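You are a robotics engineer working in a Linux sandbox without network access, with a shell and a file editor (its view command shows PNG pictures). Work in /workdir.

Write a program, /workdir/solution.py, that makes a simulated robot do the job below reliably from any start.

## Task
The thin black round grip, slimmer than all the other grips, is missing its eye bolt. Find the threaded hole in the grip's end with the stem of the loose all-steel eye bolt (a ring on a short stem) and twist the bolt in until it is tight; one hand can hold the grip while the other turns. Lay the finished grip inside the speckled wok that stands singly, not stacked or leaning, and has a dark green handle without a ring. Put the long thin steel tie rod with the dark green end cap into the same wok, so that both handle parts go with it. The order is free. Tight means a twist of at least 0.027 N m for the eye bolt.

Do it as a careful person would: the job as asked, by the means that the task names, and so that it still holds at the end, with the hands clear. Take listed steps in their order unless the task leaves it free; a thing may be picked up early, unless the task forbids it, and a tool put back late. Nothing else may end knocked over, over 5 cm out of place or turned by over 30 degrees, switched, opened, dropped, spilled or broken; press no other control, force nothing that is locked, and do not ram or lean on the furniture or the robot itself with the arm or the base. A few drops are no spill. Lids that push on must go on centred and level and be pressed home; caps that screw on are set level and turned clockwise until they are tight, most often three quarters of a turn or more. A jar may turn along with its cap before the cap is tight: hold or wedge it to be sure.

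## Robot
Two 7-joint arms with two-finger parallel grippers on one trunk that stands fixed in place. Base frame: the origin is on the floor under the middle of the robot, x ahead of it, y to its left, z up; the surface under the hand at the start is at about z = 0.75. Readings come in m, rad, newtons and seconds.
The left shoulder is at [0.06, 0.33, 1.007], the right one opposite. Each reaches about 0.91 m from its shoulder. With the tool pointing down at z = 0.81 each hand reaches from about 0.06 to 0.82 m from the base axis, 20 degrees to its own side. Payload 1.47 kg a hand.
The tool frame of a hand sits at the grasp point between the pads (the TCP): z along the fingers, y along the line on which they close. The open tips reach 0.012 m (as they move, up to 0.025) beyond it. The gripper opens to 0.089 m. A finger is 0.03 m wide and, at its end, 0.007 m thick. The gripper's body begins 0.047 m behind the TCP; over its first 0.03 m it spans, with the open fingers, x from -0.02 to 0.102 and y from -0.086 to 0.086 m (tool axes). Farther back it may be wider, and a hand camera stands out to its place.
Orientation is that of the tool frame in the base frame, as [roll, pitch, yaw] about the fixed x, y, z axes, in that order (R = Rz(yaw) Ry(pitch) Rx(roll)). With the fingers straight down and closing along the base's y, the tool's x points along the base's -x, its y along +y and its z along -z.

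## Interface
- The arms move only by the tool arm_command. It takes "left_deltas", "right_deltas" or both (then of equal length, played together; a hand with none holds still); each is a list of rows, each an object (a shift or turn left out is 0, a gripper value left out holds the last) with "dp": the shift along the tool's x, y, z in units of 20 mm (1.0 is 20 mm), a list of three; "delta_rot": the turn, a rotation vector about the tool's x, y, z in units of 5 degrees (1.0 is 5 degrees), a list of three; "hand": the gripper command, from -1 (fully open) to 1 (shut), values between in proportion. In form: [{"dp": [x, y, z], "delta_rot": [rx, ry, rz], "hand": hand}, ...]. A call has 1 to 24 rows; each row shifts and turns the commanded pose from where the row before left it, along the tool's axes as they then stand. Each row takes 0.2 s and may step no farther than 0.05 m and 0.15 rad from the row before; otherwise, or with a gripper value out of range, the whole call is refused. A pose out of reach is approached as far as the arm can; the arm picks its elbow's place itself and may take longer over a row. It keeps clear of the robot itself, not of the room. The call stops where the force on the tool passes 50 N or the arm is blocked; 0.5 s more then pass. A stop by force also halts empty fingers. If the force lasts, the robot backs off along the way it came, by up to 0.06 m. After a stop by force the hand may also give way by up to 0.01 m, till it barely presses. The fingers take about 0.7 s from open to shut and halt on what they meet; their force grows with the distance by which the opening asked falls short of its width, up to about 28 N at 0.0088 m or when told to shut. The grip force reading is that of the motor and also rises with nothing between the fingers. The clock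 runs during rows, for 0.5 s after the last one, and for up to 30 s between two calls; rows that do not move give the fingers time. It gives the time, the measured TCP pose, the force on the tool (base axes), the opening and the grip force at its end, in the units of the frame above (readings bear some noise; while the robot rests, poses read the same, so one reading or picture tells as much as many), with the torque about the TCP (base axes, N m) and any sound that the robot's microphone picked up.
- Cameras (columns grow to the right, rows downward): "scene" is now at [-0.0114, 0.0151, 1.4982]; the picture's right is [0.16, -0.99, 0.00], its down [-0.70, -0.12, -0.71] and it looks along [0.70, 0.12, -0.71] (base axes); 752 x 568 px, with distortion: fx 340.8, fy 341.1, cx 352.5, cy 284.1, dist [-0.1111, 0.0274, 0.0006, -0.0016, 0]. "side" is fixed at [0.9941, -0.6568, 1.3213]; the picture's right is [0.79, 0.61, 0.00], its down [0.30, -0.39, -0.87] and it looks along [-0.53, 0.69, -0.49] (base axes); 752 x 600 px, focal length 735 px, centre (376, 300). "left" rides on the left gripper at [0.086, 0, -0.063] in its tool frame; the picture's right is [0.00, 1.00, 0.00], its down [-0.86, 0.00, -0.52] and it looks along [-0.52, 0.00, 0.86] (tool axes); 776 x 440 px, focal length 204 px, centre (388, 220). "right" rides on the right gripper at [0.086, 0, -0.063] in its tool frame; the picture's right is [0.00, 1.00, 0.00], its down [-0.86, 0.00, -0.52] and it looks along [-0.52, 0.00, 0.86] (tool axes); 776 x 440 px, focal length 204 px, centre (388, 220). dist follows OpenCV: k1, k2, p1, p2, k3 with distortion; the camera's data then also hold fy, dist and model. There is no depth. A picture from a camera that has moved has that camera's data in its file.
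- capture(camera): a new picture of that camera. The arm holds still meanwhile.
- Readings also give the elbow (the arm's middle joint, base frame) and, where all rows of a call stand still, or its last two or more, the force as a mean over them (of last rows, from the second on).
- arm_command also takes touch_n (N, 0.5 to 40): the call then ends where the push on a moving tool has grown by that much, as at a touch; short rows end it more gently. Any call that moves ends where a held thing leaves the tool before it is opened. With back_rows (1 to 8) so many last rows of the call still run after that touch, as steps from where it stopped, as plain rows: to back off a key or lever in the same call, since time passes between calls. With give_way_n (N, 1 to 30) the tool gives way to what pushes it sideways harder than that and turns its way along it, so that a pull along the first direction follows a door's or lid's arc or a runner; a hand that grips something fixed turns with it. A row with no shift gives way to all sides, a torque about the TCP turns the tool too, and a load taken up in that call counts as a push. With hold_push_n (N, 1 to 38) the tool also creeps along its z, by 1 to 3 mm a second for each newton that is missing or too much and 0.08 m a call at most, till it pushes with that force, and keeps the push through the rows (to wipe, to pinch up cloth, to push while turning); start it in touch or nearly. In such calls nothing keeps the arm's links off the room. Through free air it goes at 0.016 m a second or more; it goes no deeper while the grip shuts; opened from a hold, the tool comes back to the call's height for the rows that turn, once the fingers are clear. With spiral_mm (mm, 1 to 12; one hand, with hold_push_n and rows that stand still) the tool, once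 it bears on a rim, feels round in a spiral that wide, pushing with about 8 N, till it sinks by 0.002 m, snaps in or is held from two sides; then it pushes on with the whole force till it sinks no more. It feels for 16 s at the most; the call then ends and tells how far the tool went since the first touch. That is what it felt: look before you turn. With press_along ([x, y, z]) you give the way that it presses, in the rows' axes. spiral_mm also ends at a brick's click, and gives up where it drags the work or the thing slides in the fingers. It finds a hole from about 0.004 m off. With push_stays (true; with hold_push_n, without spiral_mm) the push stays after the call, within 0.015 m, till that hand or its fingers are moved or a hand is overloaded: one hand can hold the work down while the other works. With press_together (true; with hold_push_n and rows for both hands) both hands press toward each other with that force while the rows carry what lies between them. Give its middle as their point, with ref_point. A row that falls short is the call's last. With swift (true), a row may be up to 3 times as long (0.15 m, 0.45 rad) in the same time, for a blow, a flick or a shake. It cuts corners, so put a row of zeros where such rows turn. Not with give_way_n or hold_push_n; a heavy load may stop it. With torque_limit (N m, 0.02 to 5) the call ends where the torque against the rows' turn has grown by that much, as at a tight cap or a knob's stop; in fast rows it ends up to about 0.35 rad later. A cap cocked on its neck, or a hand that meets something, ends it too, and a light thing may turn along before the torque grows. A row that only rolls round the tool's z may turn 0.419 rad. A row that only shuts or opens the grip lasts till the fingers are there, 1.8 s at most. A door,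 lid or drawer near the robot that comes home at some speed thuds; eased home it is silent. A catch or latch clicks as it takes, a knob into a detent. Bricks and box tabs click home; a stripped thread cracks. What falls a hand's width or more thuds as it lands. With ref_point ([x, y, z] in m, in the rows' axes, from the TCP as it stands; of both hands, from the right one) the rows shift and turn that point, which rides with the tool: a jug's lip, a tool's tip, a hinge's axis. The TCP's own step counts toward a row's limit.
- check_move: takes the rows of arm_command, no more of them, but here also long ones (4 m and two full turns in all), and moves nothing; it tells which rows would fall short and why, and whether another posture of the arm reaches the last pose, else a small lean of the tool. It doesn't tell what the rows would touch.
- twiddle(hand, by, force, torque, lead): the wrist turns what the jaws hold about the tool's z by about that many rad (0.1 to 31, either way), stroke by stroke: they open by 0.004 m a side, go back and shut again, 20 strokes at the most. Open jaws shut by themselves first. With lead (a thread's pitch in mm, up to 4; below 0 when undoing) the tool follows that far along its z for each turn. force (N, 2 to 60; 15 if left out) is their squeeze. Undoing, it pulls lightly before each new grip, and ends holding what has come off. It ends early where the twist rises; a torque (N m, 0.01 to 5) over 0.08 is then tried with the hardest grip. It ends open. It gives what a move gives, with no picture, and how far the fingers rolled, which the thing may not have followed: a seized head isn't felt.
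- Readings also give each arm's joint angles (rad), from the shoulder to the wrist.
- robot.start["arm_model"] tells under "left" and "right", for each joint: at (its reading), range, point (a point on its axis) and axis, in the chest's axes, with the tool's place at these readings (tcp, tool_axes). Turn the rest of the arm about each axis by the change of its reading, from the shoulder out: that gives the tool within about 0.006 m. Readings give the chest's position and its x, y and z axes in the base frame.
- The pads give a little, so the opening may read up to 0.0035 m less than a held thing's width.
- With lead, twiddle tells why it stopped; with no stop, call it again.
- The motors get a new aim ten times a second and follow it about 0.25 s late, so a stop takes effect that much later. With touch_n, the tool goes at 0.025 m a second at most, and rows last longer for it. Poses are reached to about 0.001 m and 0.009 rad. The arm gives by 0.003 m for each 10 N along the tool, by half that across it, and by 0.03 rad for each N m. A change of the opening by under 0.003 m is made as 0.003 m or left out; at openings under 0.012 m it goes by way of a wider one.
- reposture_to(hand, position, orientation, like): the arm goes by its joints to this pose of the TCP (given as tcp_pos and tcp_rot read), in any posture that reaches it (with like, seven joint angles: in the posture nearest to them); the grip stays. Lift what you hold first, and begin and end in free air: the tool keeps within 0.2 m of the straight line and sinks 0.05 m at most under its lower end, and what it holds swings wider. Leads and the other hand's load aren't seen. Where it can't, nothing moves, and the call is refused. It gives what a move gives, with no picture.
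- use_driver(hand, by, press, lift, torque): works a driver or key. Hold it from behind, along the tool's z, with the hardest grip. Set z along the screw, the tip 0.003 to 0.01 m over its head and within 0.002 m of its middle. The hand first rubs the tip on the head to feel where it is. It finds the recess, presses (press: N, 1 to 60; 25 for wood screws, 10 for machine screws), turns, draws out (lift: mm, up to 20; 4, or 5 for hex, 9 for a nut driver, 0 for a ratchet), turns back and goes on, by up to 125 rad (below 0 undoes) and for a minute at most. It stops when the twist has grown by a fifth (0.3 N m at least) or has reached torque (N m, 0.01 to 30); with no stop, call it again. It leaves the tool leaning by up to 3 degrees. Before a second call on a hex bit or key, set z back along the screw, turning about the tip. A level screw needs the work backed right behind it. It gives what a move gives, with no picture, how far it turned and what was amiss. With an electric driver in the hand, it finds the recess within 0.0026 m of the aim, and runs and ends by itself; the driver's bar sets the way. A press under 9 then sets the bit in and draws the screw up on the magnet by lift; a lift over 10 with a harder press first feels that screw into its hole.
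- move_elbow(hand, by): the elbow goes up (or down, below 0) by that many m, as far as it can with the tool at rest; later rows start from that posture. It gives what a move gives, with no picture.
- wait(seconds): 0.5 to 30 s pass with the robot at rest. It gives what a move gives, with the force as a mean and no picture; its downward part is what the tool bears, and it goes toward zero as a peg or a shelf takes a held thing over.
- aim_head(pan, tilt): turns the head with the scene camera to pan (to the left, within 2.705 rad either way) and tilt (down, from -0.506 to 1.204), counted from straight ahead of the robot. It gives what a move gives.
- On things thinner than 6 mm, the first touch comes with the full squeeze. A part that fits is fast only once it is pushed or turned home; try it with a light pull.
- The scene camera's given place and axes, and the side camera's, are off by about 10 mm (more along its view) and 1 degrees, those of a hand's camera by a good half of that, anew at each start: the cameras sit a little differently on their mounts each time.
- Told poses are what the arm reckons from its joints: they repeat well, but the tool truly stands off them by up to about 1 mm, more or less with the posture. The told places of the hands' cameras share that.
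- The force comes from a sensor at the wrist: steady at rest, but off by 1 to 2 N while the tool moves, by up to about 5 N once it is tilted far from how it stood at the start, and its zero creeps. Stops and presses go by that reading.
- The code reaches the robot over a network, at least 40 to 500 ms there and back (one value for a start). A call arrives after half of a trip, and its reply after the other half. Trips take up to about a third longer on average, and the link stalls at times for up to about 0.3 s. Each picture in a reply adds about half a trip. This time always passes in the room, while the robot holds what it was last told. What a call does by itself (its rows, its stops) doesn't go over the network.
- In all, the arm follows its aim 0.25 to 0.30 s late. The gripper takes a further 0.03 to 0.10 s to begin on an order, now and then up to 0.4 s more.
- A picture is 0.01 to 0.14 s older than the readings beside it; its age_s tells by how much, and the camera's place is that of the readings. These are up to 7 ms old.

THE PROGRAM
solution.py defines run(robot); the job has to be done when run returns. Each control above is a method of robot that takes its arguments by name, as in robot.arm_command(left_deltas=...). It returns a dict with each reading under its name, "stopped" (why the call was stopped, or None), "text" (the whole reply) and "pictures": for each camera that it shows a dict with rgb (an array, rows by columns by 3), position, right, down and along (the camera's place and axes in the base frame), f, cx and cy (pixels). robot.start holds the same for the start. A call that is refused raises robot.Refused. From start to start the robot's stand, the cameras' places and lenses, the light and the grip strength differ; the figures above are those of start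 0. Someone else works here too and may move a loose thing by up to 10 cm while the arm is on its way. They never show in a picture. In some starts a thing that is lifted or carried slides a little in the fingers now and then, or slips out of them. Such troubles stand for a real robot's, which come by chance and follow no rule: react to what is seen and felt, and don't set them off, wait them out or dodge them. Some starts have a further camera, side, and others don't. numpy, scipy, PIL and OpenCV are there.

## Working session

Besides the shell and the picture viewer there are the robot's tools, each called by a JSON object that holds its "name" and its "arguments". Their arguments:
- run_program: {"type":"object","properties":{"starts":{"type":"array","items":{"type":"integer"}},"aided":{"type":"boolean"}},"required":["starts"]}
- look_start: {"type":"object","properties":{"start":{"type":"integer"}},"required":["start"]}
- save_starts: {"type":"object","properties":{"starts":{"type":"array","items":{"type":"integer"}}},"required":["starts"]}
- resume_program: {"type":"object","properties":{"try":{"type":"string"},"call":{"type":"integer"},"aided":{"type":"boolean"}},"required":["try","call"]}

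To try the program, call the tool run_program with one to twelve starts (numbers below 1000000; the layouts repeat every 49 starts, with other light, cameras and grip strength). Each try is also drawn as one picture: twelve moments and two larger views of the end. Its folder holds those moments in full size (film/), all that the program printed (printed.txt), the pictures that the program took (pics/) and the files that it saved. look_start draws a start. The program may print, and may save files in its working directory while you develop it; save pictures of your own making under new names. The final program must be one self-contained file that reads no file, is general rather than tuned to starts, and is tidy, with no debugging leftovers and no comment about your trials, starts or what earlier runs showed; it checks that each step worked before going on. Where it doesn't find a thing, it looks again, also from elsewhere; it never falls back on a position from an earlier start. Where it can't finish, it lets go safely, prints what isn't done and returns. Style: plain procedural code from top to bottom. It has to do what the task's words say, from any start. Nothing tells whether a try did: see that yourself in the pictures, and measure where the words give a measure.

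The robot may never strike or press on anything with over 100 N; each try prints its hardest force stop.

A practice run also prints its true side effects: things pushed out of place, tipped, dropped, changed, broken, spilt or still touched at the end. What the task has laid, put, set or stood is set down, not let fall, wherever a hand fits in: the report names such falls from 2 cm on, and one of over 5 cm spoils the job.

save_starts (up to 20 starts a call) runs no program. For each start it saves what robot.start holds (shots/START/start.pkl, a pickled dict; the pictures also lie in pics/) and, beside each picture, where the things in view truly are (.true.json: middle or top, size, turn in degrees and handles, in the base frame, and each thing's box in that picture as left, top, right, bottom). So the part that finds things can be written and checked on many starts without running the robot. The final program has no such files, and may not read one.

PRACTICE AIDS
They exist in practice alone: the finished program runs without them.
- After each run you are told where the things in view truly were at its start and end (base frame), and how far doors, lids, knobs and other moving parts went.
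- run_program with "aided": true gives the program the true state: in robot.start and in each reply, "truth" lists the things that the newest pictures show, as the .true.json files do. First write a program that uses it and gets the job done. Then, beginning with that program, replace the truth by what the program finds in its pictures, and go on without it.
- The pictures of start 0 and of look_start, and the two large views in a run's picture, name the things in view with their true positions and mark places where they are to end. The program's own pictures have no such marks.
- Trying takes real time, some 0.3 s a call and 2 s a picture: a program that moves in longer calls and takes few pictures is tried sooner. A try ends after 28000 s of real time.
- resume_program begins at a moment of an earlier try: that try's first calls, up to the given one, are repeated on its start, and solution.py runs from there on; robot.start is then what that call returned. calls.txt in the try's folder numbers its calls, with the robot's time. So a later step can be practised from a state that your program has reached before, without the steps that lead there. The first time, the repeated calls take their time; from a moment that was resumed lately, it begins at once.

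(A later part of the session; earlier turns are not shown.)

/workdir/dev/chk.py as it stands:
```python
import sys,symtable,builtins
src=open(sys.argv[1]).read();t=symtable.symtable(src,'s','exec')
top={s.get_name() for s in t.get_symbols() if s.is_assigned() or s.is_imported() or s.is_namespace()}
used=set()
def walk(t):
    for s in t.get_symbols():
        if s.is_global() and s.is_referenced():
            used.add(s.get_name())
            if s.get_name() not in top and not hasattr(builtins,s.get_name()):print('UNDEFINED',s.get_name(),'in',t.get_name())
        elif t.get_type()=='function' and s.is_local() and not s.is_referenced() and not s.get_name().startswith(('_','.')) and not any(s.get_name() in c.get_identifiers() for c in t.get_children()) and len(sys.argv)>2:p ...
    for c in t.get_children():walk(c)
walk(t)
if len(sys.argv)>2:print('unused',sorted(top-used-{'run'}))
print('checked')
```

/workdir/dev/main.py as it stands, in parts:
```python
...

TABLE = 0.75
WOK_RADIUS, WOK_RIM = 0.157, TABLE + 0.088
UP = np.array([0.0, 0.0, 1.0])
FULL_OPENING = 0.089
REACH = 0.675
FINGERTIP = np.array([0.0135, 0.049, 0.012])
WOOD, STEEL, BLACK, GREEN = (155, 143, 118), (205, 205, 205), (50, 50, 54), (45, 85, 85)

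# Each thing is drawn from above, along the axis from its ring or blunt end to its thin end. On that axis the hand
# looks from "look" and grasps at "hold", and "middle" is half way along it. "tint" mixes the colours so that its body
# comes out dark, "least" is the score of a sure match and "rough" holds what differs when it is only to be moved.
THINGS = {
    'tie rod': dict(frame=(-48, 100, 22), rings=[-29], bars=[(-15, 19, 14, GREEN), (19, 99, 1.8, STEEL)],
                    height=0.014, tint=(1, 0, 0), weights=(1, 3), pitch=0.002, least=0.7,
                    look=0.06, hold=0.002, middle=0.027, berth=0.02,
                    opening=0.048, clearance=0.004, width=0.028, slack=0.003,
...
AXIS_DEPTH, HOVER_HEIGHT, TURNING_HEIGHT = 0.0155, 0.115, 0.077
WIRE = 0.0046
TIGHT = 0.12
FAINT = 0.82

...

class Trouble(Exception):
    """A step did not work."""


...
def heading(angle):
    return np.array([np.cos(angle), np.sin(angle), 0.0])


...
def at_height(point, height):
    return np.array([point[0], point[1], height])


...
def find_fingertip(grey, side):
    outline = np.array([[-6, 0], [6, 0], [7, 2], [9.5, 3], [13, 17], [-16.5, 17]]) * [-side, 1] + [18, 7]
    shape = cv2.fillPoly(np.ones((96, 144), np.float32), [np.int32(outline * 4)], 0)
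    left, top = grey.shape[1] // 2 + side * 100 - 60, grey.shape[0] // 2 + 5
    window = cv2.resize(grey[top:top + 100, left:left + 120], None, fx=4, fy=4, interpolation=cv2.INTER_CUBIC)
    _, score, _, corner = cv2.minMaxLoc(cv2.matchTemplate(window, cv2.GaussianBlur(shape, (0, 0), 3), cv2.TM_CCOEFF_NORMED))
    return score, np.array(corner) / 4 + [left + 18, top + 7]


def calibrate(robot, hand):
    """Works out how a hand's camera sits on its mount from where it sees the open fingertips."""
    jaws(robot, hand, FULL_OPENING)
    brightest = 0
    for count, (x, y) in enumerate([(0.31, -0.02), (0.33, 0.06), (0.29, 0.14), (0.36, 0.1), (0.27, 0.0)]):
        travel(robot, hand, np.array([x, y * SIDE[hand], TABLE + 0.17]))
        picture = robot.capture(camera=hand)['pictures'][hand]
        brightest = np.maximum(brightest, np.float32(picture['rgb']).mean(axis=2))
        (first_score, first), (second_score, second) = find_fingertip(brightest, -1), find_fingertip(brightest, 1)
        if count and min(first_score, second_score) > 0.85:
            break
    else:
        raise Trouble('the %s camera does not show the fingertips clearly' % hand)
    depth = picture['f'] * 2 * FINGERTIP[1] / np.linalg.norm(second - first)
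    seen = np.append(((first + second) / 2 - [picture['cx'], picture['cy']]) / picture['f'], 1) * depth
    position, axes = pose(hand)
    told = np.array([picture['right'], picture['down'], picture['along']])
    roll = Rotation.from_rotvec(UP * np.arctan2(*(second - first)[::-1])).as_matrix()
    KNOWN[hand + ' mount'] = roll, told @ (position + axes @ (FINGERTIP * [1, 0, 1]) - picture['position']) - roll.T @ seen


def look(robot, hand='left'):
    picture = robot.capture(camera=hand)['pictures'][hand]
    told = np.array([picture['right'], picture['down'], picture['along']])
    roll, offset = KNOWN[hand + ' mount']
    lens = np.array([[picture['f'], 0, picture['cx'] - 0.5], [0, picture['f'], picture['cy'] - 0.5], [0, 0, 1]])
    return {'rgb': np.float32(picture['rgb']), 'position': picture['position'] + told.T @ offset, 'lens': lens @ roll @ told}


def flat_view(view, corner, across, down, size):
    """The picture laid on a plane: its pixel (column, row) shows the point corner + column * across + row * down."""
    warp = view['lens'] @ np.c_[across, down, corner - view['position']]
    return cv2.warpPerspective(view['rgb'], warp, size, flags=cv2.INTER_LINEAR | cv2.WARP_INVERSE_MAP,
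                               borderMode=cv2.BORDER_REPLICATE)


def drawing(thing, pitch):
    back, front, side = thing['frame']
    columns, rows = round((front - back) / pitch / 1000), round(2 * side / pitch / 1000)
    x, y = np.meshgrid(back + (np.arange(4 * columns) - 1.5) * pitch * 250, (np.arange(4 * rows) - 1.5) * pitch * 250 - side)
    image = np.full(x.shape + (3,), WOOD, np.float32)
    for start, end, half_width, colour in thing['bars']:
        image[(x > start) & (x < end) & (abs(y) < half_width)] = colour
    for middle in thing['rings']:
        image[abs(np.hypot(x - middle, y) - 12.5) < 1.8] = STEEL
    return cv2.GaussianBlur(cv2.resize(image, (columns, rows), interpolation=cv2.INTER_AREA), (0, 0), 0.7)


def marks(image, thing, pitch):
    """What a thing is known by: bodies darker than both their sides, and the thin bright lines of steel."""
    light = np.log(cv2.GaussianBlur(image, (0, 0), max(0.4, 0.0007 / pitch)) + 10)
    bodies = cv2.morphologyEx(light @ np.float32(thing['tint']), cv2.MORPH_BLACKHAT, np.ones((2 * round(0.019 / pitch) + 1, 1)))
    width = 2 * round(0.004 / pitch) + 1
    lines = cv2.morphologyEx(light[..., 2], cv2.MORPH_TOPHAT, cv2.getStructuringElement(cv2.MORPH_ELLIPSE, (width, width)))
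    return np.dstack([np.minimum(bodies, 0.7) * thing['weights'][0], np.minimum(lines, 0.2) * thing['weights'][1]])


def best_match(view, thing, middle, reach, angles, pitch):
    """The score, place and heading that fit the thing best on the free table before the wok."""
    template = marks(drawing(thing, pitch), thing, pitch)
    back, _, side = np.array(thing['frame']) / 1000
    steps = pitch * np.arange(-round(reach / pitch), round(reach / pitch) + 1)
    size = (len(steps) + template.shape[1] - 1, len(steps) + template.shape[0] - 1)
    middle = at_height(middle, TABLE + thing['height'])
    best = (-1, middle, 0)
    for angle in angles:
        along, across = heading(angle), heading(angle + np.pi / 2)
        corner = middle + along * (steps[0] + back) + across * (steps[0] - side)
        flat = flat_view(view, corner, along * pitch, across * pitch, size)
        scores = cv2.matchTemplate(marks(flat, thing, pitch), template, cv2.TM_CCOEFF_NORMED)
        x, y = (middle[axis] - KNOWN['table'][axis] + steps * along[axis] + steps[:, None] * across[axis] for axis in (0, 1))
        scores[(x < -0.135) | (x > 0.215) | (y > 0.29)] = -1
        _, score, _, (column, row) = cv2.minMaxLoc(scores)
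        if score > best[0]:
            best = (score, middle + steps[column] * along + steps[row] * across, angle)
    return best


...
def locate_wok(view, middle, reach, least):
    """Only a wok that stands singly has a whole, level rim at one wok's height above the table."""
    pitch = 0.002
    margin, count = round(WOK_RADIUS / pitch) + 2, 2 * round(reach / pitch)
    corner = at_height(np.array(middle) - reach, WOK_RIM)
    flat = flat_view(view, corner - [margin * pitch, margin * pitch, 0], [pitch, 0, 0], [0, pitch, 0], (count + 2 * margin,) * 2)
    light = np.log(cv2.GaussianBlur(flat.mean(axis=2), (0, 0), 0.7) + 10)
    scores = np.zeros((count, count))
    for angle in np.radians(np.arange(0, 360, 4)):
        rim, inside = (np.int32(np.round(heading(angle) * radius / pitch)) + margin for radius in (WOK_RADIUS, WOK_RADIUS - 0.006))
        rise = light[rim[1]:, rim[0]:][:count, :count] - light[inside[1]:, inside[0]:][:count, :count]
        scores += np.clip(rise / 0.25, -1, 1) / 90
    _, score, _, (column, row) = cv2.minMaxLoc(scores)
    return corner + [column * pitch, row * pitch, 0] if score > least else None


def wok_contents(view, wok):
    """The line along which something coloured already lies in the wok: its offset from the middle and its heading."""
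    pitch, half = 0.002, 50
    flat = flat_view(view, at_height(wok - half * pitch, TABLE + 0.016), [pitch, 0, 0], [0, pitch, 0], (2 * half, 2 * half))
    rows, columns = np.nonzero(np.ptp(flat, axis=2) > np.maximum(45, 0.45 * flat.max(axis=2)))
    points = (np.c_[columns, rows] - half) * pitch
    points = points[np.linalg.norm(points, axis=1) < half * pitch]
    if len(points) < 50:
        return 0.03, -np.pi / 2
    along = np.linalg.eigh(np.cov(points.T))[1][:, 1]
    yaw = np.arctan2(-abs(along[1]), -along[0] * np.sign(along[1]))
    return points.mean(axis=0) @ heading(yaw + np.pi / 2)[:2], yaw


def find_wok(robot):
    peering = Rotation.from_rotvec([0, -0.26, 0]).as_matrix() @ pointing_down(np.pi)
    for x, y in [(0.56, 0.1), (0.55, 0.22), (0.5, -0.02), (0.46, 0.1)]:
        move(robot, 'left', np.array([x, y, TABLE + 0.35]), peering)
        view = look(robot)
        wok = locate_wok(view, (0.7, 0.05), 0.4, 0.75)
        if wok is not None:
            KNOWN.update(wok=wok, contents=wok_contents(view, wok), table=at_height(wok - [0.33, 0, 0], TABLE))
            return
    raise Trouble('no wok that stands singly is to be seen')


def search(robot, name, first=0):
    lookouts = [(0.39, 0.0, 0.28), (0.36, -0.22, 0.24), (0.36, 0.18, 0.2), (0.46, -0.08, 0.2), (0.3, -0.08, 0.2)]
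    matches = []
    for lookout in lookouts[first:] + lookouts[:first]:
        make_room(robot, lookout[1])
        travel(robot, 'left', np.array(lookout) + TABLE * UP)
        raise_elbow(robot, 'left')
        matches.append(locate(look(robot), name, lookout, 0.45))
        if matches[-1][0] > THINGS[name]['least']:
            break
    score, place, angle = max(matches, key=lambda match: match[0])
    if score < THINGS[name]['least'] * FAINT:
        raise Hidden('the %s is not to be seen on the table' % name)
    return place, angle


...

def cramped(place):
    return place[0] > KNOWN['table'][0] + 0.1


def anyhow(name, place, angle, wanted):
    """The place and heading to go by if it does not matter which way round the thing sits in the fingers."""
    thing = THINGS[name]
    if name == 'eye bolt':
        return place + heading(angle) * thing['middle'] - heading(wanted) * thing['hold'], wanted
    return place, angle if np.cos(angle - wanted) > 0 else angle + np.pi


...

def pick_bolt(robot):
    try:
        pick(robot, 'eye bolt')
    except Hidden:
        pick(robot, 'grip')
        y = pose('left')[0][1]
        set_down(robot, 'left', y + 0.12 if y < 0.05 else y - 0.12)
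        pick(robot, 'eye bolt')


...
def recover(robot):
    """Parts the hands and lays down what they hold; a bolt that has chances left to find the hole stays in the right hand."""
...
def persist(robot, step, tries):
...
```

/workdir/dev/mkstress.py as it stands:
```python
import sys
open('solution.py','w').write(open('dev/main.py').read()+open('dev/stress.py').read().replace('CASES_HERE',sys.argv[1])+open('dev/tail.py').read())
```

```bash
cd /workdir; python3 - <<'E'
s=open('dev/main.py').read()
def rep(a,b,n=1):
    global s
    assert s.count(a)==n,(a,s.count(a))
    s=s.replace(a,b)
def between(a,b,new):
    global s
    i=s.index(a);j=s.index(b,i)
    s=s[:i]+new+s[j:]
between("TABLE = 0.75","# Each thing is drawn",'''UP = np.array([0.0, 0.0, 1.0])
SIDE = {'left': 1, 'right': -1}
TABLE = 0.75
WOK_RADIUS, WOK_RIM = 0.157, TABLE + 0.088
FULL_OPENING = 0.089
FINGERTIP = np.array([0.0135, 0.049, 0.012])    # the corner of an open finger that its camera sees, in the tool frame
REACH = 0.675                                   # how far from its shoulder the left hand picks things up
WIRE = 0.0046                                   # the thickness of the bolt's ring and stem
TIGHT = 0.12                                    # N m: more than is asked, so as to stand clear of the sensor's noise
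FAINT = 0.82                                    # the share of a sure score that is enough for the best match to be had
WOOD, STEEL, BLACK, GREEN = (155, 143, 118), (205, 205, 205), (50, 50, 54), (45, 85, 85)

''')
between("WIRE = 0.0046\nTIGHT = 0.12\n","class Trouble",'''
NOW = {}                                        # the latest readings
HELD = {}                                       # what each hand has closed on
KNOWN = {'threaded': False, 'chances': 0}       # what has been found out on the way


''')
rep('''    bodies = cv2.morphologyEx(light @ np.float32(thing['tint']), cv2.MORPH_BLACKHAT, np.ones((2 * round(0.019 / pitch) + 1, 1)))
    width = 2 * round(0.004 / pitch) + 1
    lines = cv2.morphologyEx(light[..., 2], cv2.MORPH_TOPHAT, cv2.getStructuringElement(cv2.MORPH_ELLIPSE, (width, width)))
''','''    wide, thin = (2 * round(half / pitch) + 1 for half in (0.019, 0.004))
    bodies = cv2.morphologyEx(light @ np.float32(thing['tint']), cv2.MORPH_BLACKHAT, np.ones((wide, 1)))
    lines = cv2.morphologyEx(light[..., 2], cv2.MORPH_TOPHAT, cv2.getStructuringElement(cv2.MORPH_ELLIPSE, (thin, thin)))
''')
rep('''        x, y = (middle[axis] - KNOWN['table'][axis] + steps * along[axis] + steps[:, None] * across[axis] for axis in (0, 1))
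''','''        x, y = (middle[i] - KNOWN['table'][i] + steps * along[i] + steps[:, None] * across[i] for i in (0, 1))
''')
rep('''    _, score, _, corner = cv2.minMaxLoc(cv2.matchTemplate(window, cv2.GaussianBlur(shape, (0, 0), 3), cv2.TM_CCOEFF_NORMED))
''','''    scores = cv2.matchTemplate(window, cv2.GaussianBlur(shape, (0, 0), 3), cv2.TM_CCOEFF_NORMED)
    _, score, _, corner = cv2.minMaxLoc(scores)
''')
rep('''    x, y = np.meshgrid(back + (np.arange(4 * columns) - 1.5) * pitch * 250, (np.arange(4 * rows) - 1.5) * pitch * 250 - side)
''','''    x, y = np.meshgrid(back + (np.arange(4 * columns) - 1.5) * pitch * 250,
                       (np.arange(4 * rows) - 1.5) * pitch * 250 - side)
''')
rep('''    flat = flat_view(view, corner - [margin * pitch, margin * pitch, 0], [pitch, 0, 0], [0, pitch, 0], (count + 2 * margin,) * 2)
''','''    size = count + 2 * margin
    flat = flat_view(view, corner - [margin * pitch, margin * pitch, 0], [pitch, 0, 0], [0, pitch, 0], (size, size))
''')
rep('''        rim, inside = (np.int32(np.round(heading(angle) * radius / pitch)) + margin for radius in (WOK_RADIUS, WOK_RADIUS - 0.006))
''','''        rim, inside = (np.int32(np.round(heading(angle) * radius / pitch)) + margin
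                       for radius in (WOK_RADIUS, WOK_RADIUS - 0.006))
''')
rep('''def find_wok(robot):
''','''def find_wok(robot):
    """Notes the wok, what lies in it and the middle of the free table before it."""
''')
rep('''def search(robot, name, first=0):
''','''def search(robot, name, first=0):
    """Looks from one place after another till the thing is seen for sure, and gives its place and heading."""
''')
rep("anyhow(","either_way_round(",3)
rep('''def cramped(place):
''','''def cramped(place):
    """Whether the wok or its neighbours may be in the hand's way there."""
''')
rep('''def pick_bolt(robot):
''','''def pick_bolt(robot):
    """A bolt that cannot be seen or reached may lie against the grip, so the grip is moved away first."""
''')
open('dev/main.py','w').write(s)
E
python3 dev/chk.py dev/main.py u; awk 'length>122{print FNR": "length}' dev/main.py; sed -n 8,62p dev/main.py; sed -n '/^def fit_bolt/,$p' dev/main.py
```

```text
unused []
checked
222: 123
230: 125
311: 124
653: 126
from scipy.spatial.transform import Rotation

UP = np.array([0.0, 0.0, 1.0])
SIDE = {'left': 1, 'right': -1}
TABLE = 0.75
WOK_RADIUS, WOK_RIM = 0.157, TABLE + 0.088
FULL_OPENING = 0.089
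FINGERTIP = np.array([0.0135, 0.049, 0.012])    # the corner of an open finger that its camera sees, in the tool frame
REACH = 0.675                                   # how far from its shoulder the left hand picks things up
WIRE = 0.0046                                   # the thickness of the bolt's ring and stem
TIGHT = 0.12                                    # N m: more than is asked, so as to stand clear of the sensor's noise
FAINT = 0.82                                    # the share of a sure score that is enough for the best match to be had
WOOD, STEEL, BLACK, GREEN = (155, 143, 118), (205, 205, 205), (50, 50, 54), (45, 85, 85)

# Each thing is drawn from above, along the axis from its ring or blunt end to its thin end. On that axis the hand
# looks from "look" and grasps at "hold", and "middle" is half way along it. "tint" mixes the colours so that its body
# comes out dark, "least" is the score of a sure match and "rough" holds what differs when it is only to be moved.
THINGS = {
    'tie rod': dict(frame=(-48, 100, 22), rings=[-29], bars=[(-15, 19, 14, GREEN), (19, 99, 1.8, STEEL)],
                    height=0.014, tint=(1, 0, 0), weights=(1, 3), pitch=0.002, least=0.7,
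                    look=0.06, hold=0.002, middle=0.027, berth=0.02,
                    opening=0.048, clearance=0.004, width=0.028, slack=0.003,
                    rough=dict(opening=0.042, clearance=0.002, lean=0.3)),
    'eye bolt': dict(frame=(-22, 34, 22), rings=[0], bars=[(13, 28, 1.8, STEEL)],
                     height=0.003, tint=(1, 0, 0), weights=(0, 1), pitch=0.0015, least=0.58,
                     look=0.02, hold=0.009, middle=0.006, berth=-0.03,
                     opening=0.041, clearance=0.0, width=0.029, slack=0.003,
                     rough=dict(opening=0.055, clearance=0.001, width=0.036, slack=0.01, lean=0)),
    'grip': dict(frame=(-82, 86, 20), rings=[], bars=[(-74, 60, 11, BLACK), (60, 77, 6.5, BLACK)],
                 height=0.011, tint=(-1.5, 3.3, -1.5), weights=(1, 0), pitch=0.003, least=0.75,
                 look=0.03, hold=-0.031, middle=-0.016, berth=0.08,
                 opening=0.043, clearance=0.003, width=0.022, slack=0.003,
                 rough=dict(opening=0.036, clearance=0.001, hold=-0.045, lean=0.3)),
}

# The left hand works level, with its x up; the right hand points down and closes along the left hand's z.
LEVEL_YAW = np.radians(-100)
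TURNING_YAW = LEVEL_YAW - np.pi / 2
RING_IN_LEFT = np.array([0.009, 0.0, 0.0225])
AXIS_DEPTH, HOVER_HEIGHT, TURNING_HEIGHT = 0.0155, 0.115, 0.077

NOW = {}                                        # the latest readings
HELD = {}                                       # what each hand has closed on
KNOWN = {'threaded': False, 'chances': 0}       # what has been found out on the way


class Trouble(Exception):
    """A step did not work."""


class Hidden(Trouble):
    """A thing cannot be seen, or the fingers cannot get at it."""


# ---------------------------------------------------------------------------------------------------------- moving
def fit_bolt(robot):
    if not holds('right') and not KNOWN['threaded']:
        KNOWN['chances'] = 0
        pick_bolt(robot)
        hand_over_bolt(robot)
    pick(robot, 'grip')
    left, _ = hold_level(robot)
    over = at_height(left + KNOWN['in line'], left[2] + HOVER_HEIGHT)
    height = left[2] + TURNING_HEIGHT
    if KNOWN['threaded']:
        jaws(robot, 'right', 0.044)
        bring_right(robot, over + UP * 0.015)
    else:
        KNOWN['chances'] -= 1
        check_hold('right', WIRE, 0.001)
        bring_right(robot, over)
        height = min(height, start_thread(robot, over) - 0.001)
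    screw_in(robot, height)
    jaws(robot, 'right', 0.044)
    shift(robot, 'right', UP * 0.05)
    park(robot, 'right')


def put_grip(robot):
    if not holds('left'):
        pick(robot, 'grip')
    lay_in_wok(robot, 'grip', 0.074)


def recover(robot):
    """Parts the hands and lays down what they hold; a bolt that has chances left to find the hole stays in the right hand."""
    if np.linalg.norm((pose('right')[0] - pose('left')[0])[:2]) < 0.1:
        if holds('right') and (KNOWN['threaded'] or holds('left') and HELD['left'] == 'eye bolt'):
            jaws(robot, 'right', 0.044 if KNOWN['threaded'] else 0.02)
        shift(robot, 'right', UP * 0.05)
    make_room(robot, pose('left')[0][1])
    position = pose('left')[0]
    if position[2] < WOK_RIM + 0.03:
        move(robot, 'left', at_height(position, WOK_RIM + 0.047), step=0.02)
    if holds('left'):
        if position[0] > KNOWN['wok'][0] - 0.21:
            shift(robot, 'left', np.array([-0.03, 0, 0.07]))
            shift(robot, 'left', np.array([KNOWN['wok'][0] - 0.25 - position[0], 0, 0]), step=0.04)
        set_down(robot, 'left')
    if holds('right') and KNOWN['chances'] < 1:
        park(robot, 'left')
        set_down(robot, 'right')
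    if not holds('right'):
        park(robot, 'right')


def persist(robot, step, tries):
    for count in range(tries):
        try:
            if count:
                recover(robot)
            step(robot)
            return True
        except (Trouble, robot.Refused) as trouble:
            print('Setback:', trouble)
    return False


def withdraw(robot):
    KNOWN['chances'] = 0
    recover(robot)
    travel(robot, 'left', np.array([0.38, 0.2, TABLE + 0.3]))


def run(robot):
    NOW.update(robot.start)
    ready = persist(robot, get_ready, 2)
    rod_laid = ready and persist(robot, put_tie_rod, 5)
    tight = ready and persist(robot, fit_bolt, 14)
    grip_laid = tight and persist(robot, put_grip, 6)
    persist(robot, withdraw, 3)
    steps = {'laying the tie rod into the wok': rod_laid, 'screwing the eye bolt tight': tight,
             'laying the grip into the wok': grip_laid}
    undone = [step for step, done in steps.items() if not done]
    print('Not done: ' + ', '.join(undone) if undone else 'All done.')
```

```bash
cd /workdir; python3 - <<'E'
s=open('dev/main.py').read()
def rep(a,b,n=1):
    global s
    assert s.count(a)==n,(a,s.count(a))
    s=s.replace(a,b)
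rep('''def persist(robot, step, tries):
    for count in range(tries):
        try:
            if count:
                recover(robot)
            step(robot)
            return True
        except (Trouble, robot.Refused) as trouble:
            print('Setback:', trouble)
''','''def persist(robot, step, tries):
    """Tries a step till it works, putting things in order after every setback, and tells whether it did."""
    for _ in range(tries):
        try:
            if KNOWN['setback']:
                recover(robot)
                KNOWN['setback'] = False
            step(robot)
            return True
        except (Trouble, robot.Refused) as trouble:
            print('Setback:', trouble)
            KNOWN['setback'] = True
''')
rep('''KNOWN = {'threaded': False, 'chances': 0}       # what has been found out on the way
''','''KNOWN = {}                                      # what has been found out on the way
''')
rep('''    NOW.update(robot.start)
''','''    NOW.update(robot.start)
    KNOWN.update(setback=False, threaded=False, chances=0)
''')
rep('''Parts the hands and lays down what they hold; a bolt that has chances left to find the hole stays in the right hand.''','''Parts the hands and lays down what they hold, save a bolt that has chances left to find the hole.''')
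rep('''    KNOWN[hand + ' mount'] = roll, told @ (position + axes @ (FINGERTIP * [1, 0, 1]) - picture['position']) - roll.T @ seen
''','''    between_tips = position + axes @ (FINGERTIP * [1, 0, 1])
    KNOWN[hand + ' mount'] = roll, told @ (between_tips - picture['position']) - roll.T @ seen
''')
rep('''    return {'rgb': np.float32(picture['rgb']), 'position': picture['position'] + told.T @ offset, 'lens': lens @ roll @ told}
''','''    return dict(rgb=np.float32(picture['rgb']), position=picture['position'] + told.T @ offset, lens=lens @ roll @ told)
''')
rep('''    flat = flat_view(view, at_height(wok - half * pitch, TABLE + 0.016), [pitch, 0, 0], [0, pitch, 0], (2 * half, 2 * half))
''','''    corner = at_height(wok - half * pitch, TABLE + 0.016)
    flat = flat_view(view, corner, [pitch, 0, 0], [0, pitch, 0], (2 * half, 2 * half))
''')
open('dev/main.py','w').write(s)
E
python3 dev/chk.py dev/main.py u; awk 'length>122{print FNR": "length}' dev/main.py; cp dev/main.py solution.py; cp dev/main.py dev/main_v25.py
```

```text
unused []
checked
```

{"name": "run_program", "arguments": {"starts": [54,55,56,57,58,59,60,61,62,63,64,65]}}

```text
start 54: the program ran to its end; ended at 39 s after 32 calls; force stops 0; side effects: none; picture: runs/025_start54/film.png
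truly, at the start (base frame, m): thin round grip middle [0.356, -0.105, 0.761], turned -90.0 degrees; wok top [0.737, 0.098, 0.753], turned -75.0 degrees; handle tie rod middle [0.442, 0.113, 0.764], turned -90.0 degrees; speckled wok middle [0.737, 0.098, 0.794], turned -75.0 degrees; tie rod end cap middle [0.415, 0.113, 0.764], slid to 0.0002 (shut 0.0, open 0.08); eye bolt middle [0.419, -0.01, 0.752], turned -90.0 degrees; eye bolt middle [0.638, -0.238, 0.796], turned -90.0 degrees; eye bolt middle [0.651, -0.189, 0.77], turned -90.0 degrees; wok handle middle [0.673, 0.329, 0.811], turned -74.0 degrees; eye bolt middle [0.657, -0.255, 0.77], turned -90.0 degrees; eye bolt middle [0.639, -0.288, 0.77], turned -90.0 degrees; nut middle [0.711, 0.255, 0.815], turned 16.0 degrees; thick round grip middle [0.723, -0.238, 0.796], turned -90.0 degrees; patterned rag middle [0.681, -0.072, 0.752], its own corners [[0.613, -0.086, 0.755], [0.62, -0.05, 0.753], [0.744, -0.059, 0.753], [0.738, -0.095, 0.755]], 41% lying open; wok handle middle [0.747, -0.18, 0.793], turned -175.0 degrees; eyeless round grip middle [0.72, -0.222, 0.77], turned -90.0 degrees
truly, at the end (base frame, m): thin round grip middle [0.356, -0.105, 0.761], turned -90.0 degrees; wok top [0.737, 0.098, 0.753], turned -75.0 degrees; handle tie rod middle [0.442, 0.113, 0.764], turned -90.0 degrees; speckled wok middle [0.737, 0.098, 0.794], turned -75.0 degrees; tie rod end cap middle [0.415, 0.113, 0.764], slid to 0.0002 (shut 0.0, open 0.08); eye bolt middle [0.419, -0.01, 0.752], turned -90.0 degrees; wok handle middle [0.673, 0.329, 0.811], turned -74.0 degrees; nut middle [0.711, 0.255, 0.815], turned 16.0 degrees; bare wok middle [0.72, -0.474, 0.849], turned 108.0 degrees; bare wok middle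 [0.72, -0.474, 0.842], turned 90.0 degrees; bare wok middle [0.72, -0.474, 0.834], turned 126.0 degrees; eye bolt middle [0.639, -0.288, 0.77], turned -90.0 degrees; bare wok middle [0.72, -0.474, 0.827], turned 108.0 degrees
truly, parts that move: tie rod end cap slides from 0 (shut) to 80 (open) mm: 0.2 at the start, 0.2 to 0.2 on the way, 0.2 at the end
Setback: no wok that stands singly is to be seen
Setback: no wok that stands singly is to be seen
Not done: laying the tie rod into the wok, screwing the eye bolt tight, laying the grip into the wok

start 55: the program ran to its end; ended at 400 s after 207 calls; force stops 0; side effects: none; picture: runs/025_start55/film.png
truly, at the start (base frame, m): thin round grip middle [0.356, -0.155, 0.761], turned -90.0 degrees; wok top [0.737, 0.048, 0.753], turned -74.0 degrees; handle tie rod middle [0.442, 0.063, 0.764], turned -90.0 degrees; speckled wok middle [0.737, 0.048, 0.794], turned -74.0 degrees; tie rod end cap middle [0.415, 0.063, 0.764], slid to 0.0002 (shut 0.0, open 0.08); eye bolt middle [0.419, -0.06, 0.752], turned -90.0 degrees; eye bolt middle [0.638, -0.288, 0.796], turned -90.0 degrees
truly, at the end (base frame, m): thin round grip middle [0.701, 0.063, 0.767], turned -1.0 degrees; wok top [0.737, 0.048, 0.753], turned -74.0 degrees; handle tie rod middle [0.725, 0.047, 0.767], turned 1.0 degrees; speckled wok middle [0.737, 0.048, 0.794], turned -74.0 degrees; wok handle middle [0.673, 0.28, 0.811], turned -74.0 degrees; nut middle [0.678, 0.195, 0.815], turned 16.0 degrees; eye bolt middle [0.639, -0.338, 0.77], turned -90.0 degrees; eye bolt middle [0.638, -0.288, 0.796], turned -90.0 degrees; bare wok middle [0.72, -0.524, 0.849], turned 108.0 degrees; bare wok middle [0.72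, -0.524, 0.842], turned 90.0 degrees; bare wok middle [0.72, -0.524, 0.834], turned 126.0 degrees; bare wok middle [0.72, -0.524, 0.827], turned 108.0 degrees
truly, parts that move: tie rod end cap slides from 0 (shut) to 80 (open) mm: 0.2 at the start, 0.1 to 0.2 on the way, 0.1 at the end
Setback: the left hand was stopped on its way
Setback: the left hand was stopped on its way
All done.

start 56: the program ran to its end; ended at 373 s after 175 calls; force stops 0; side effects: none; picture: runs/025_start56/film.png
truly, at the start (base frame, m): thin round grip middle [0.306, -0.155, 0.761], turned -90.0 degrees; wok top [0.687, 0.048, 0.753], turned -75.0 degrees; handle tie rod middle [0.392, 0.063, 0.764], turned -90.0 degrees; speckled wok middle [0.687, 0.048, 0.794], turned -75.0 degrees; eye bolt middle [0.588, -0.288, 0.796], turned -90.0 degrees; eye bolt middle [0.369, -0.06, 0.752], turned -90.0 degrees; eye bolt middle [0.601, -0.239, 0.77], turned -90.0 degrees; eye bolt middle [0.607, -0.305, 0.77], turned -90.0 degrees; eye bolt middle [0.589, -0.338, 0.77], turned -90.0 degrees; thick round grip middle [0.673, -0.288, 0.796], turned -90.0 degrees; patterned rag middle [0.631, -0.122, 0.752], its own corners [[0.563, -0.136, 0.755], [0.57, -0.1, 0.753], [0.694, -0.109, 0.753], [0.688, -0.145, 0.755]], 41% lying open; wok handle middle [0.697, -0.23, 0.793], turned -175.0 degrees; tie rod end cap middle [0.365, 0.063, 0.764], slid to 0.0002 (shut 0.0, open 0.08); eyeless round grip middle [0.67, -0.272, 0.77], turned -90.0 degrees; thick round grip middle [0.687, -0.239, 0.77], turned -90.0 degrees; wok handle middle [0.684, -0.342, 0.798], turned 3.0 degrees
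truly, at the end (base frame, m): thin round grip middle [0.646, 0.066, 0.769], turned -1.0 degrees; wok top [0.687, 0.048, 0.753], turned -75.0 degrees; handle tie rod middle [0.668, 0.052, 0.767], turned 4.0 degrees; speckled wok middle [0.687, 0.048, 0.794], turned -75.0 degrees; nut middle [0.629, 0.195, 0.815], turned 16.0 degrees; wok handle middle [0.623, 0.28, 0.811], turned -74.0 degrees; eye bolt middle [0.589, -0.338, 0.77], turned -90.0 degrees; bare wok middle [0.67, -0.524, 0.849], turned 108.0 degrees; eye bolt middle [0.588, -0.288, 0.796], turned -90.0 degrees; bare wok middle [0.67, -0.524, 0.842], turned 90.0 degrees; bare wok middle [0.67, -0.524, 0.834], turned 126.0 degrees; bare wok middle [0.67, -0.524, 0.827], turned 108.0 degrees; bare wok middle [0.67, -0.524, 0.82], turned 90.0 degrees; bare wok middle [0.67, -0.524, 0.813], turned 126.0 degrees; bare wok middle [0.67, -0.524, 0.806], turned 108.0 degrees; eye bolt middle [0.607, -0.305, 0.77], turned -90.0 degrees
truly, parts that move: tie rod end cap slides from 0 (shut) to 80 (open) mm: 0.2 at the start, 0 to 0.3 on the way, 0 at the end
All done.

start 57: the program ran to its end; ended at 387 s after 170 calls; force stops 0; side effects: none; picture: runs/025_start57/film.png
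truly, at the start (base frame, m): thin round grip middle [0.356, -0.055, 0.761], turned -90.0 degrees; wok top [0.737, 0.148, 0.753], turned -75.0 degrees; handle tie rod middle [0.442, 0.163, 0.764], turned -90.0 degrees; speckled wok middle [0.737, 0.148, 0.794], turned -75.0 degrees; tie rod end cap middle [0.415, 0.163, 0.764], slid to 0.0002 (shut 0.0, open 0.08); eye bolt middle [0.419, 0.04, 0.752], turned -90.0 degrees; eye bolt middle [0.638, -0.188, 0.796], turned -90.0 degrees; nut middle [0.679, 0.295, 0.815], turned 16.0 degrees; wok handle middle [0.673, 0.379, 0.811], turned -74.0 degrees; eye bolt middle [0.651, -0.139, 0.77], turned -90.0 degrees; eye bolt middle [0.639, -0.238, 0.77], turned -90.0 degrees; eye bolt middle [0.657, -0.205, 0.77], turned -90.0 degrees; thick round grip middle [0.723, -0.188, 0.796], turned -90.0 degrees
truly, at the end (base frame, m): thin round grip middle [0.691, 0.157, 0.77], turned 10.0 degrees; wok top [0.737, 0.148, 0.753], turned -75.0 degrees; handle tie rod middle [0.721, 0.141, 0.767], turned -1.0 degrees; speckled wok middle [0.737, 0.148, 0.794], turned -75.0 degrees; nut middle [0.679, 0.295, 0.815], turned 16.0 degrees; wok handle middle [0.673, 0.38, 0.811], turned -74.0 degrees; bare wok middle [0.72, -0.424, 0.849], turned 108.0 degrees; bare wok middle [0.72, -0.424, 0.842], turned 90.0 degrees; bare wok middle [0.72, -0.424, 0.834], turned 126.0 degrees
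truly, parts that move: tie rod end cap slides from 0 (shut) to 80 (open) mm: 0.2 at the start, -0 to 0.2 on the way, -0 at the end
All done.

start 58: the program ran to its end; ended at 324 s after 173 calls; force stops 0; side effects: none; picture: runs/025_start58/film.png
truly, at the start (base frame, m): thin round grip middle [0.406, -0.105, 0.761], turned -90.0 degrees; wok top [0.787, 0.098, 0.753], turned -75.0 degrees; handle tie rod middle [0.492, 0.113, 0.764], turned -90.0 degrees; speckled wok middle [0.787, 0.098, 0.794], turned -75.0 degrees; eye bolt middle [0.469, -0.01, 0.752], turned -90.0 degrees; eye bolt middle [0.688, -0.238, 0.796], turned -90.0 degrees; tie rod end cap middle [0.465, 0.113, 0.764], slid to 0.0002 (shut 0.0, open 0.08); eye bolt middle [0.701, -0.189, 0.77], turned -90.0 degrees; eye bolt middle [0.689, -0.288, 0.77], turned -90.0 degrees; eye bolt middle [0.707, -0.255, 0.77], turned -90.0 degrees; thick round grip middle [0.773, -0.238, 0.796], turned -90.0 degrees; patterned rag middle [0.731, -0.072, 0.752], its own corners [[0.663, -0.086, 0.755], [0.67, -0.05, 0.753], [0.794, -0.059, 0.753], [0.788, -0.095, 0.755]], 41% lying open; eyeless round grip middle [0.77, -0.222, 0.77], turned -90.0 degrees
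truly, at the end (base frame, m): thin round grip middle [0.753, 0.115, 0.767], turned -5.0 degrees; wok top [0.787, 0.098, 0.753], turned -75.0 degrees; handle tie rod middle [0.775, 0.099, 0.767], turned 0.0 degrees; speckled wok middle [0.787, 0.098, 0.794], turned -75.0 degrees; wok handle middle [0.723, 0.33, 0.811], turned -74.0 degrees
truly, parts that move: tie rod end cap slides from 0 (shut) to 80 (open) mm: 0.2 at the start, 0.1 to 0.2 on the way, 0.1 at the end
All done.

start 59: the program ran to its end; ended at 329 s after 172 calls; force stops 0; side effects: none; picture: runs/025_start59/film.png
truly, at the start (base frame, m): thin round grip middle [0.306, -0.105, 0.761], turned -90.0 degrees; wok top [0.687, 0.098, 0.753], turned -75.0 degrees; handle tie rod middle [0.392, 0.113, 0.764], turned -90.0 degrees; speckled wok middle [0.687, 0.098, 0.794], turned -75.0 degrees; tie rod end cap middle [0.365, 0.113, 0.764], slid to 0.0002 (shut 0.0, open 0.08); wok handle middle [0.623, 0.33, 0.811], turned -74.0 degrees; eye bolt middle [0.369, -0.01, 0.752], turned -90.0 degrees; eye bolt middle [0.588, -0.238, 0.796], turned -90.0 degrees; eye bolt middle [0.601, -0.189, 0.77], turned -90.0 degrees
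truly, at the end (base frame, m): thin round grip middle [0.651, 0.113, 0.767], turned 1.0 degrees; wok top [0.687, 0.098, 0.753], turned -75.0 degrees; handle tie rod middle [0.674, 0.099, 0.767], turned -3.0 degrees; speckled wok middle [0.687, 0.098, 0.794], turned -75.0 degrees; wok handle middle [0.623, 0.33, 0.811], turned -74.0 degrees; bare wok middle [0.67, -0.474, 0.849], turned 108.0 degrees; bare wok middle [0.67, -0.474, 0.842], turned 90.0 degrees; bare wok middle [0.67, -0.474, 0.834], turned 126.0 degrees; bare wok middle [0.67, -0.474, 0.827], turned 108.0 degrees; bare wok middle [0.67, -0.474, 0.82], turned 90.0 degrees; bare wok middle [0.67, -0.474, 0.813], turned 126.0 degrees; eye bolt middle [0.589, -0.288, 0.77], turned -90.0 degrees; bare wok middle [0.67, -0.474, 0.806], turned 108.0 degrees; bare wok middle [0.67, -0.474, 0.798], turned 90.0 degrees; bare wok middle [0.67, -0.474, 0.791], turned 126.0 degrees; eye bolt middle [0.588, -0.238, 0.796], turned -90.0 degrees
truly, parts that move: tie rod end cap slides from 0 (shut) to 80 (open) mm: 0.2 at the start, -0 to 0.2 on the way, -0 at the end
All done.

start 60: the program ran to its end; ended at 461 s after 215 calls; force stops 0; side effects: none; picture: runs/025_start60/film.png
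truly, at the start (base frame, m): thin round grip middle [0.356, -0.105, 0.761], turned -90.0 degrees; wok top [0.737, 0.098, 0.753], turned -75.0 degrees; handle tie rod middle [0.442, 0.113, 0.764], turned -90.0 degrees; speckled wok middle [0.737, 0.098, 0.794], turned -75.0 degrees; tie rod end cap middle [0.415, 0.113, 0.764], slid to 0.0002 (shut 0.0, open 0.08); eye bolt middle [0.419, -0.01, 0.752], turned -90.0 degrees; wok handle middle [0.673, 0.329, 0.811], turned -74.0 degrees; nut middle [0.711, 0.255, 0.815], turned 16.0 degrees; eye bolt middle [0.638, -0.238, 0.796], turned -90.0 degrees; eye bolt middle [0.651, -0.189, 0.77], turned -90.0 degrees; eye bolt middle [0.657, -0.255, 0.77], turned -90.0 degrees; eye bolt middle [0.639, -0.288, 0.77], turned -90.0 degrees; patterned rag middle [0.681, -0.072, 0.752], its own corners [[0.613, -0.086, 0.755], [0.62, -0.05, 0.753], [0.744, -0.059, 0.753], [0.738, -0.095, 0.755]], 41% lying open
truly, at the end (base frame, m): thin round grip middle [0.693, 0.111, 0.77], turned 19.0 degrees; wok top [0.737, 0.098, 0.753], turned -75.0 degrees; handle tie rod middle [0.72, 0.102, 0.767], turned 4.0 degrees; speckled wok middle [0.737, 0.098, 0.794], turned -75.0 degrees; wok handle middle [0.673, 0.33, 0.811], turned -74.0 degrees; nut middle [0.711, 0.255, 0.815], turned 16.0 degrees; bare wok middle [0.72, -0.474, 0.849], turned 108.0 degrees; bare wok middle [0.72, -0.474, 0.842], turned 90.0 degrees; bare wok middle [0.72, -0.474, 0.834], turned 126.0 degrees; eye bolt middle [0.639, -0.288, 0.77], turned -90.0 degrees; bare wok middle [0.72, -0.474, 0.827], turned 108.0 degrees
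truly, parts that move: tie rod end cap slides from 0 (shut) to 80 (open) mm: 0.2 at the start, -0 to 0.2 on the way, -0 at the end
Setback: the left hand was stopped on its way
Setback: the left hand was stopped on its way
Setback: the left hand was stopped on its way
All done.

start 61: the program ran to its end; ended at 343 s after 176 calls; force stops 0; side effects: none; picture: runs/025_start61/film.png
truly, at the start (base frame, m): thin round grip middle [0.356, -0.155, 0.761], turned -90.0 degrees; wok top [0.737, 0.048, 0.753], turned -74.0 degrees; handle tie rod middle [0.442, 0.063, 0.764], turned -90.0 degrees; speckled wok middle [0.737, 0.048, 0.794], turned -74.0 degrees; tie rod end cap middle [0.415, 0.063, 0.764], slid to 0.0002 (shut 0.0, open 0.08); eye bolt middle [0.419, -0.06, 0.752], turned -90.0 degrees
truly, at the end (base frame, m): thin round grip middle [0.698, 0.06, 0.768], turned 6.0 degrees; wok top [0.737, 0.048, 0.753], turned -74.0 degrees; handle tie rod middle [0.724, 0.048, 0.767], turned -1.0 degrees; speckled wok middle [0.737, 0.048, 0.794], turned -74.0 degrees; wok handle middle [0.673, 0.28, 0.811], turned -74.0 degrees; eye bolt middle [0.639, -0.338, 0.77], turned -90.0 degrees; eye bolt middle [0.638, -0.288, 0.796], turned -90.0 degrees; bare wok middle [0.72, -0.524, 0.849], turned 108.0 degrees; bare wok middle [0.72, -0.524, 0.842], turned 90.0 degrees; bare wok middle [0.72, -0.524, 0.834], turned 126.0 degrees; bare wok middle [0.72, -0.524, 0.827], turned 108.0 degrees
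truly, parts that move: tie rod end cap slides from 0 (shut) to 80 (open) mm: 0.2 at the start, 0.1 to 0.2 on the way, 0.1 at the end
All done.

start 62: the program ran to its end; ended at 370 s after 173 calls; force stops 0; side effects: none; picture: runs/025_start62/film.png
truly, at the start (base frame, m): thin round grip middle [0.306, -0.155, 0.761], turned -90.0 degrees; wok top [0.687, 0.048, 0.753], turned -75.0 degrees; handle tie rod middle [0.392, 0.063, 0.764], turned -90.0 degrees; speckled wok middle [0.687, 0.048, 0.794], turned -75.0 degrees; tie rod end cap middle [0.365, 0.063, 0.764], slid to 0.0002 (shut 0.0, open 0.08); eye bolt middle [0.369, -0.06, 0.752], turned -90.0 degrees; wok handle middle [0.623, 0.28, 0.811], turned -74.0 degrees; eye bolt middle [0.588, -0.288, 0.796], turned -90.0 degrees; eye bolt middle [0.601, -0.239, 0.77], turned -90.0 degrees; patterned rag middle [0.631, -0.122, 0.752], its own corners [[0.563, -0.136, 0.755], [0.57, -0.1, 0.753], [0.694, -0.109, 0.753], [0.688, -0.145, 0.755]], 41% lying open
truly, at the end (base frame, m): thin round grip middle [0.642, 0.056, 0.769], turned 12.0 degrees; wok top [0.687, 0.048, 0.753], turned -75.0 degrees; handle tie rod middle [0.673, 0.04, 0.767], turned 0.0 degrees; speckled wok middle [0.687, 0.048, 0.794], turned -75.0 degrees; wok handle middle [0.623, 0.28, 0.811], turned -74.0 degrees; screw middle [0.648, 0.188, 0.807], turned 15.0 degrees; eye bolt middle [0.589, -0.338, 0.77], turned -90.0 degrees; bare wok middle [0.67, -0.524, 0.849], turned 108.0 degrees; eye bolt middle [0.588, -0.288, 0.796], turned -90.0 degrees; bare wok middle [0.67, -0.524, 0.842], turned 90.0 degrees; bare wok middle [0.67, -0.524, 0.834], turned 126.0 degrees; bare wok middle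 [0.67, -0.524, 0.827], turned 108.0 degrees; bare wok middle [0.67, -0.524, 0.82], turned 90.0 degrees; bare wok middle [0.67, -0.524, 0.813], turned 126.0 degrees; bare wok middle [0.67, -0.524, 0.806], turned 108.0 degrees; eye bolt middle [0.607, -0.305, 0.77], turned -90.0 degrees
truly, parts that move: tie rod end cap slides from 0 (shut) to 80 (open) mm: 0.2 at the start, -0 to 0.2 on the way, -0 at the end
All done.

start 63: the program ran to its end; ended at 660 s after 319 calls; force stops 0; side effects: none; picture: runs/025_start63/film.png
truly, at the start (base frame, m): thin round grip middle [0.356, -0.055, 0.761], turned -90.0 degrees; wok top [0.737, 0.148, 0.753], turned -75.0 degrees; handle tie rod middle [0.442, 0.163, 0.764], turned -90.0 degrees; speckled wok middle [0.737, 0.148, 0.794], turned -75.0 degrees; tie rod end cap middle [0.415, 0.163, 0.764], slid to 0.0002 (shut 0.0, open 0.08); eye bolt middle [0.419, 0.04, 0.752], turned -90.0 degrees; eye bolt middle [0.638, -0.188, 0.796], turned -90.0 degrees; wok handle middle [0.673, 0.379, 0.811], turned -74.0 degrees; eye bolt middle [0.651, -0.139, 0.77], turned -90.0 degrees; eye bolt middle [0.639, -0.238, 0.77], turned -90.0 degrees; eye bolt middle [0.657, -0.205, 0.77], turned -90.0 degrees
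truly, at the end (base frame, m): thin round grip middle [0.699, 0.161, 0.768], turned 4.0 degrees; wok top [0.737, 0.148, 0.753], turned -75.0 degrees; handle tie rod middle [0.724, 0.148, 0.767], turned -2.0 degrees; speckled wok middle [0.737, 0.148, 0.794], turned -75.0 degrees; wok handle middle [0.673, 0.38, 0.811], turned -74.0 degrees; bare wok middle [0.72, -0.424, 0.849], turned 108.0 degrees; bare wok middle [0.72, -0.424, 0.842], turned 90.0 degrees; bare wok middle [0.72, -0.424, 0.834], turned 126.0 degrees
truly, parts that move: tie rod end cap slides from 0 (shut) to 80 (open) mm: 0.2 at the start, 0.2 to 2.2 on the way, 2.1 at the end
Setback: the right hand was stopped on its way
Setback: the left hand has no good hold
Setback: the left hand was stopped on its way
Setback: the right hand has no good hold
Setback: the right hand was stopped on its way
Setback: the left hand was stopped on its way
Setback: the left hand was stopped on its way
All done.

start 64: the program ran to its end; ended at 787 s after 343 calls; force stops 0; side effects: none; picture: runs/025_start64/film.png
truly, at the start (base frame, m): thin round grip middle [0.406, -0.105, 0.761], turned -90.0 degrees; wok top [0.787, 0.098, 0.753], turned -75.0 degrees; handle tie rod middle [0.492, 0.113, 0.764], turned -90.0 degrees; speckled wok middle [0.787, 0.098, 0.794], turned -75.0 degrees; tie rod end cap middle [0.465, 0.113, 0.764], slid to 0.0002 (shut 0.0, open 0.08); eye bolt middle [0.469, -0.01, 0.752], turned -90.0 degrees
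truly, at the end (base frame, m): thin round grip middle [0.749, 0.115, 0.768], turned -2.0 degrees; wok top [0.787, 0.098, 0.753], turned -75.0 degrees; handle tie rod middle [0.777, 0.088, 0.767], turned -4.0 degrees; speckled wok middle [0.787, 0.098, 0.794], turned -75.0 degrees; wok handle middle [0.723, 0.33, 0.811], turned -74.0 degrees
truly, parts that move: tie rod end cap slides from 0 (shut) to 80 (open) mm: 0.2 at the start, 0.2 to 4.3 on the way, 4.2 at the end
Setback: the right hand was stopped on its way
Setback: the right hand was stopped on its way
Setback: the left hand was stopped on its way
Setback: the left hand was stopped on its way
Setback: the grip did not come to rest in the wok
All done.

start 65: the program ran to its end; ended at 338 s after 180 calls; force stops 0; side effects: none; picture: runs/025_start65/film.png
truly, at the start (base frame, m): thin round grip middle [0.306, -0.105, 0.761], turned -90.0 degrees; wok top [0.687, 0.098, 0.753], turned -75.0 degrees; handle tie rod middle [0.392, 0.113, 0.764], turned -90.0 degrees; speckled wok middle [0.687, 0.098, 0.794], turned -75.0 degrees; eye bolt middle [0.588, -0.238, 0.796], turned -90.0 degrees; eye bolt middle [0.601, -0.189, 0.77], turned -90.0 degrees; eye bolt middle [0.369, -0.01, 0.752], turned -90.0 degrees; eye bolt middle [0.607, -0.255, 0.77], turned -90.0 degrees; patterned rag middle [0.631, -0.072, 0.752], its own corners [[0.563, -0.086, 0.755], [0.57, -0.05, 0.753], [0.694, -0.059, 0.753], [0.688, -0.095, 0.755]], 41% lying open; eye bolt middle [0.589, -0.288, 0.77], turned -90.0 degrees; wok handle middle [0.697, -0.18, 0.793], turned -175.0 degrees; thick round grip middle [0.673, -0.238, 0.796], turned -90.0 degrees; eyeless round grip middle [0.67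, -0.222, 0.77], turned -90.0 degrees; thick round grip middle [0.687, -0.189, 0.77], turned -90.0 degrees; tie rod end cap middle [0.365, 0.113, 0.764], slid to 0.0002 (shut 0.0, open 0.08); steel tray middle [0.675, -0.238, 0.772], turned -90.0 degrees
truly, at the end (base frame, m): thin round grip middle [0.649, 0.111, 0.767], turned -151.0 degrees; wok top [0.687, 0.098, 0.753], turned -75.0 degrees; handle tie rod middle [0.675, 0.095, 0.767], turned -6.0 degrees; speckled wok middle [0.687, 0.098, 0.794], turned -75.0 degrees; wok handle middle [0.623, 0.33, 0.811], turned -74.0 degrees; bare wok middle [0.67, -0.474, 0.849], turned 108.0 degrees; bare wok middle [0.67, -0.474, 0.842], turned 90.0 degrees; bare wok middle [0.67, -0.474, 0.834], turned 126.0 degrees; bare wok middle [0.67, -0.474, 0.827], turned 108.0 degrees; bare wok middle [0.67, -0.474, 0.82], turned 90.0 degrees; bare wok middle [0.67, -0.474, 0.813], turned 126.0 degrees; eye bolt middle [0.589, -0.288, 0.77], turned -90.0 degrees; bare wok middle [0.67, -0.474, 0.806], turned 108.0 degrees; bare wok middle [0.67, -0.474, 0.798], turned 90.0 degrees; bare wok middle [0.67, -0.474, 0.791], turned 126.0 degrees; eye bolt middle [0.588, -0.238, 0.796], turned -90.0 degrees
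truly, parts that move: tie rod end cap slides from 0 (shut) to 80 (open) mm: 0.2 at the start, 0.1 to 0.3 on the way, 0.1 at the end
All done.
```

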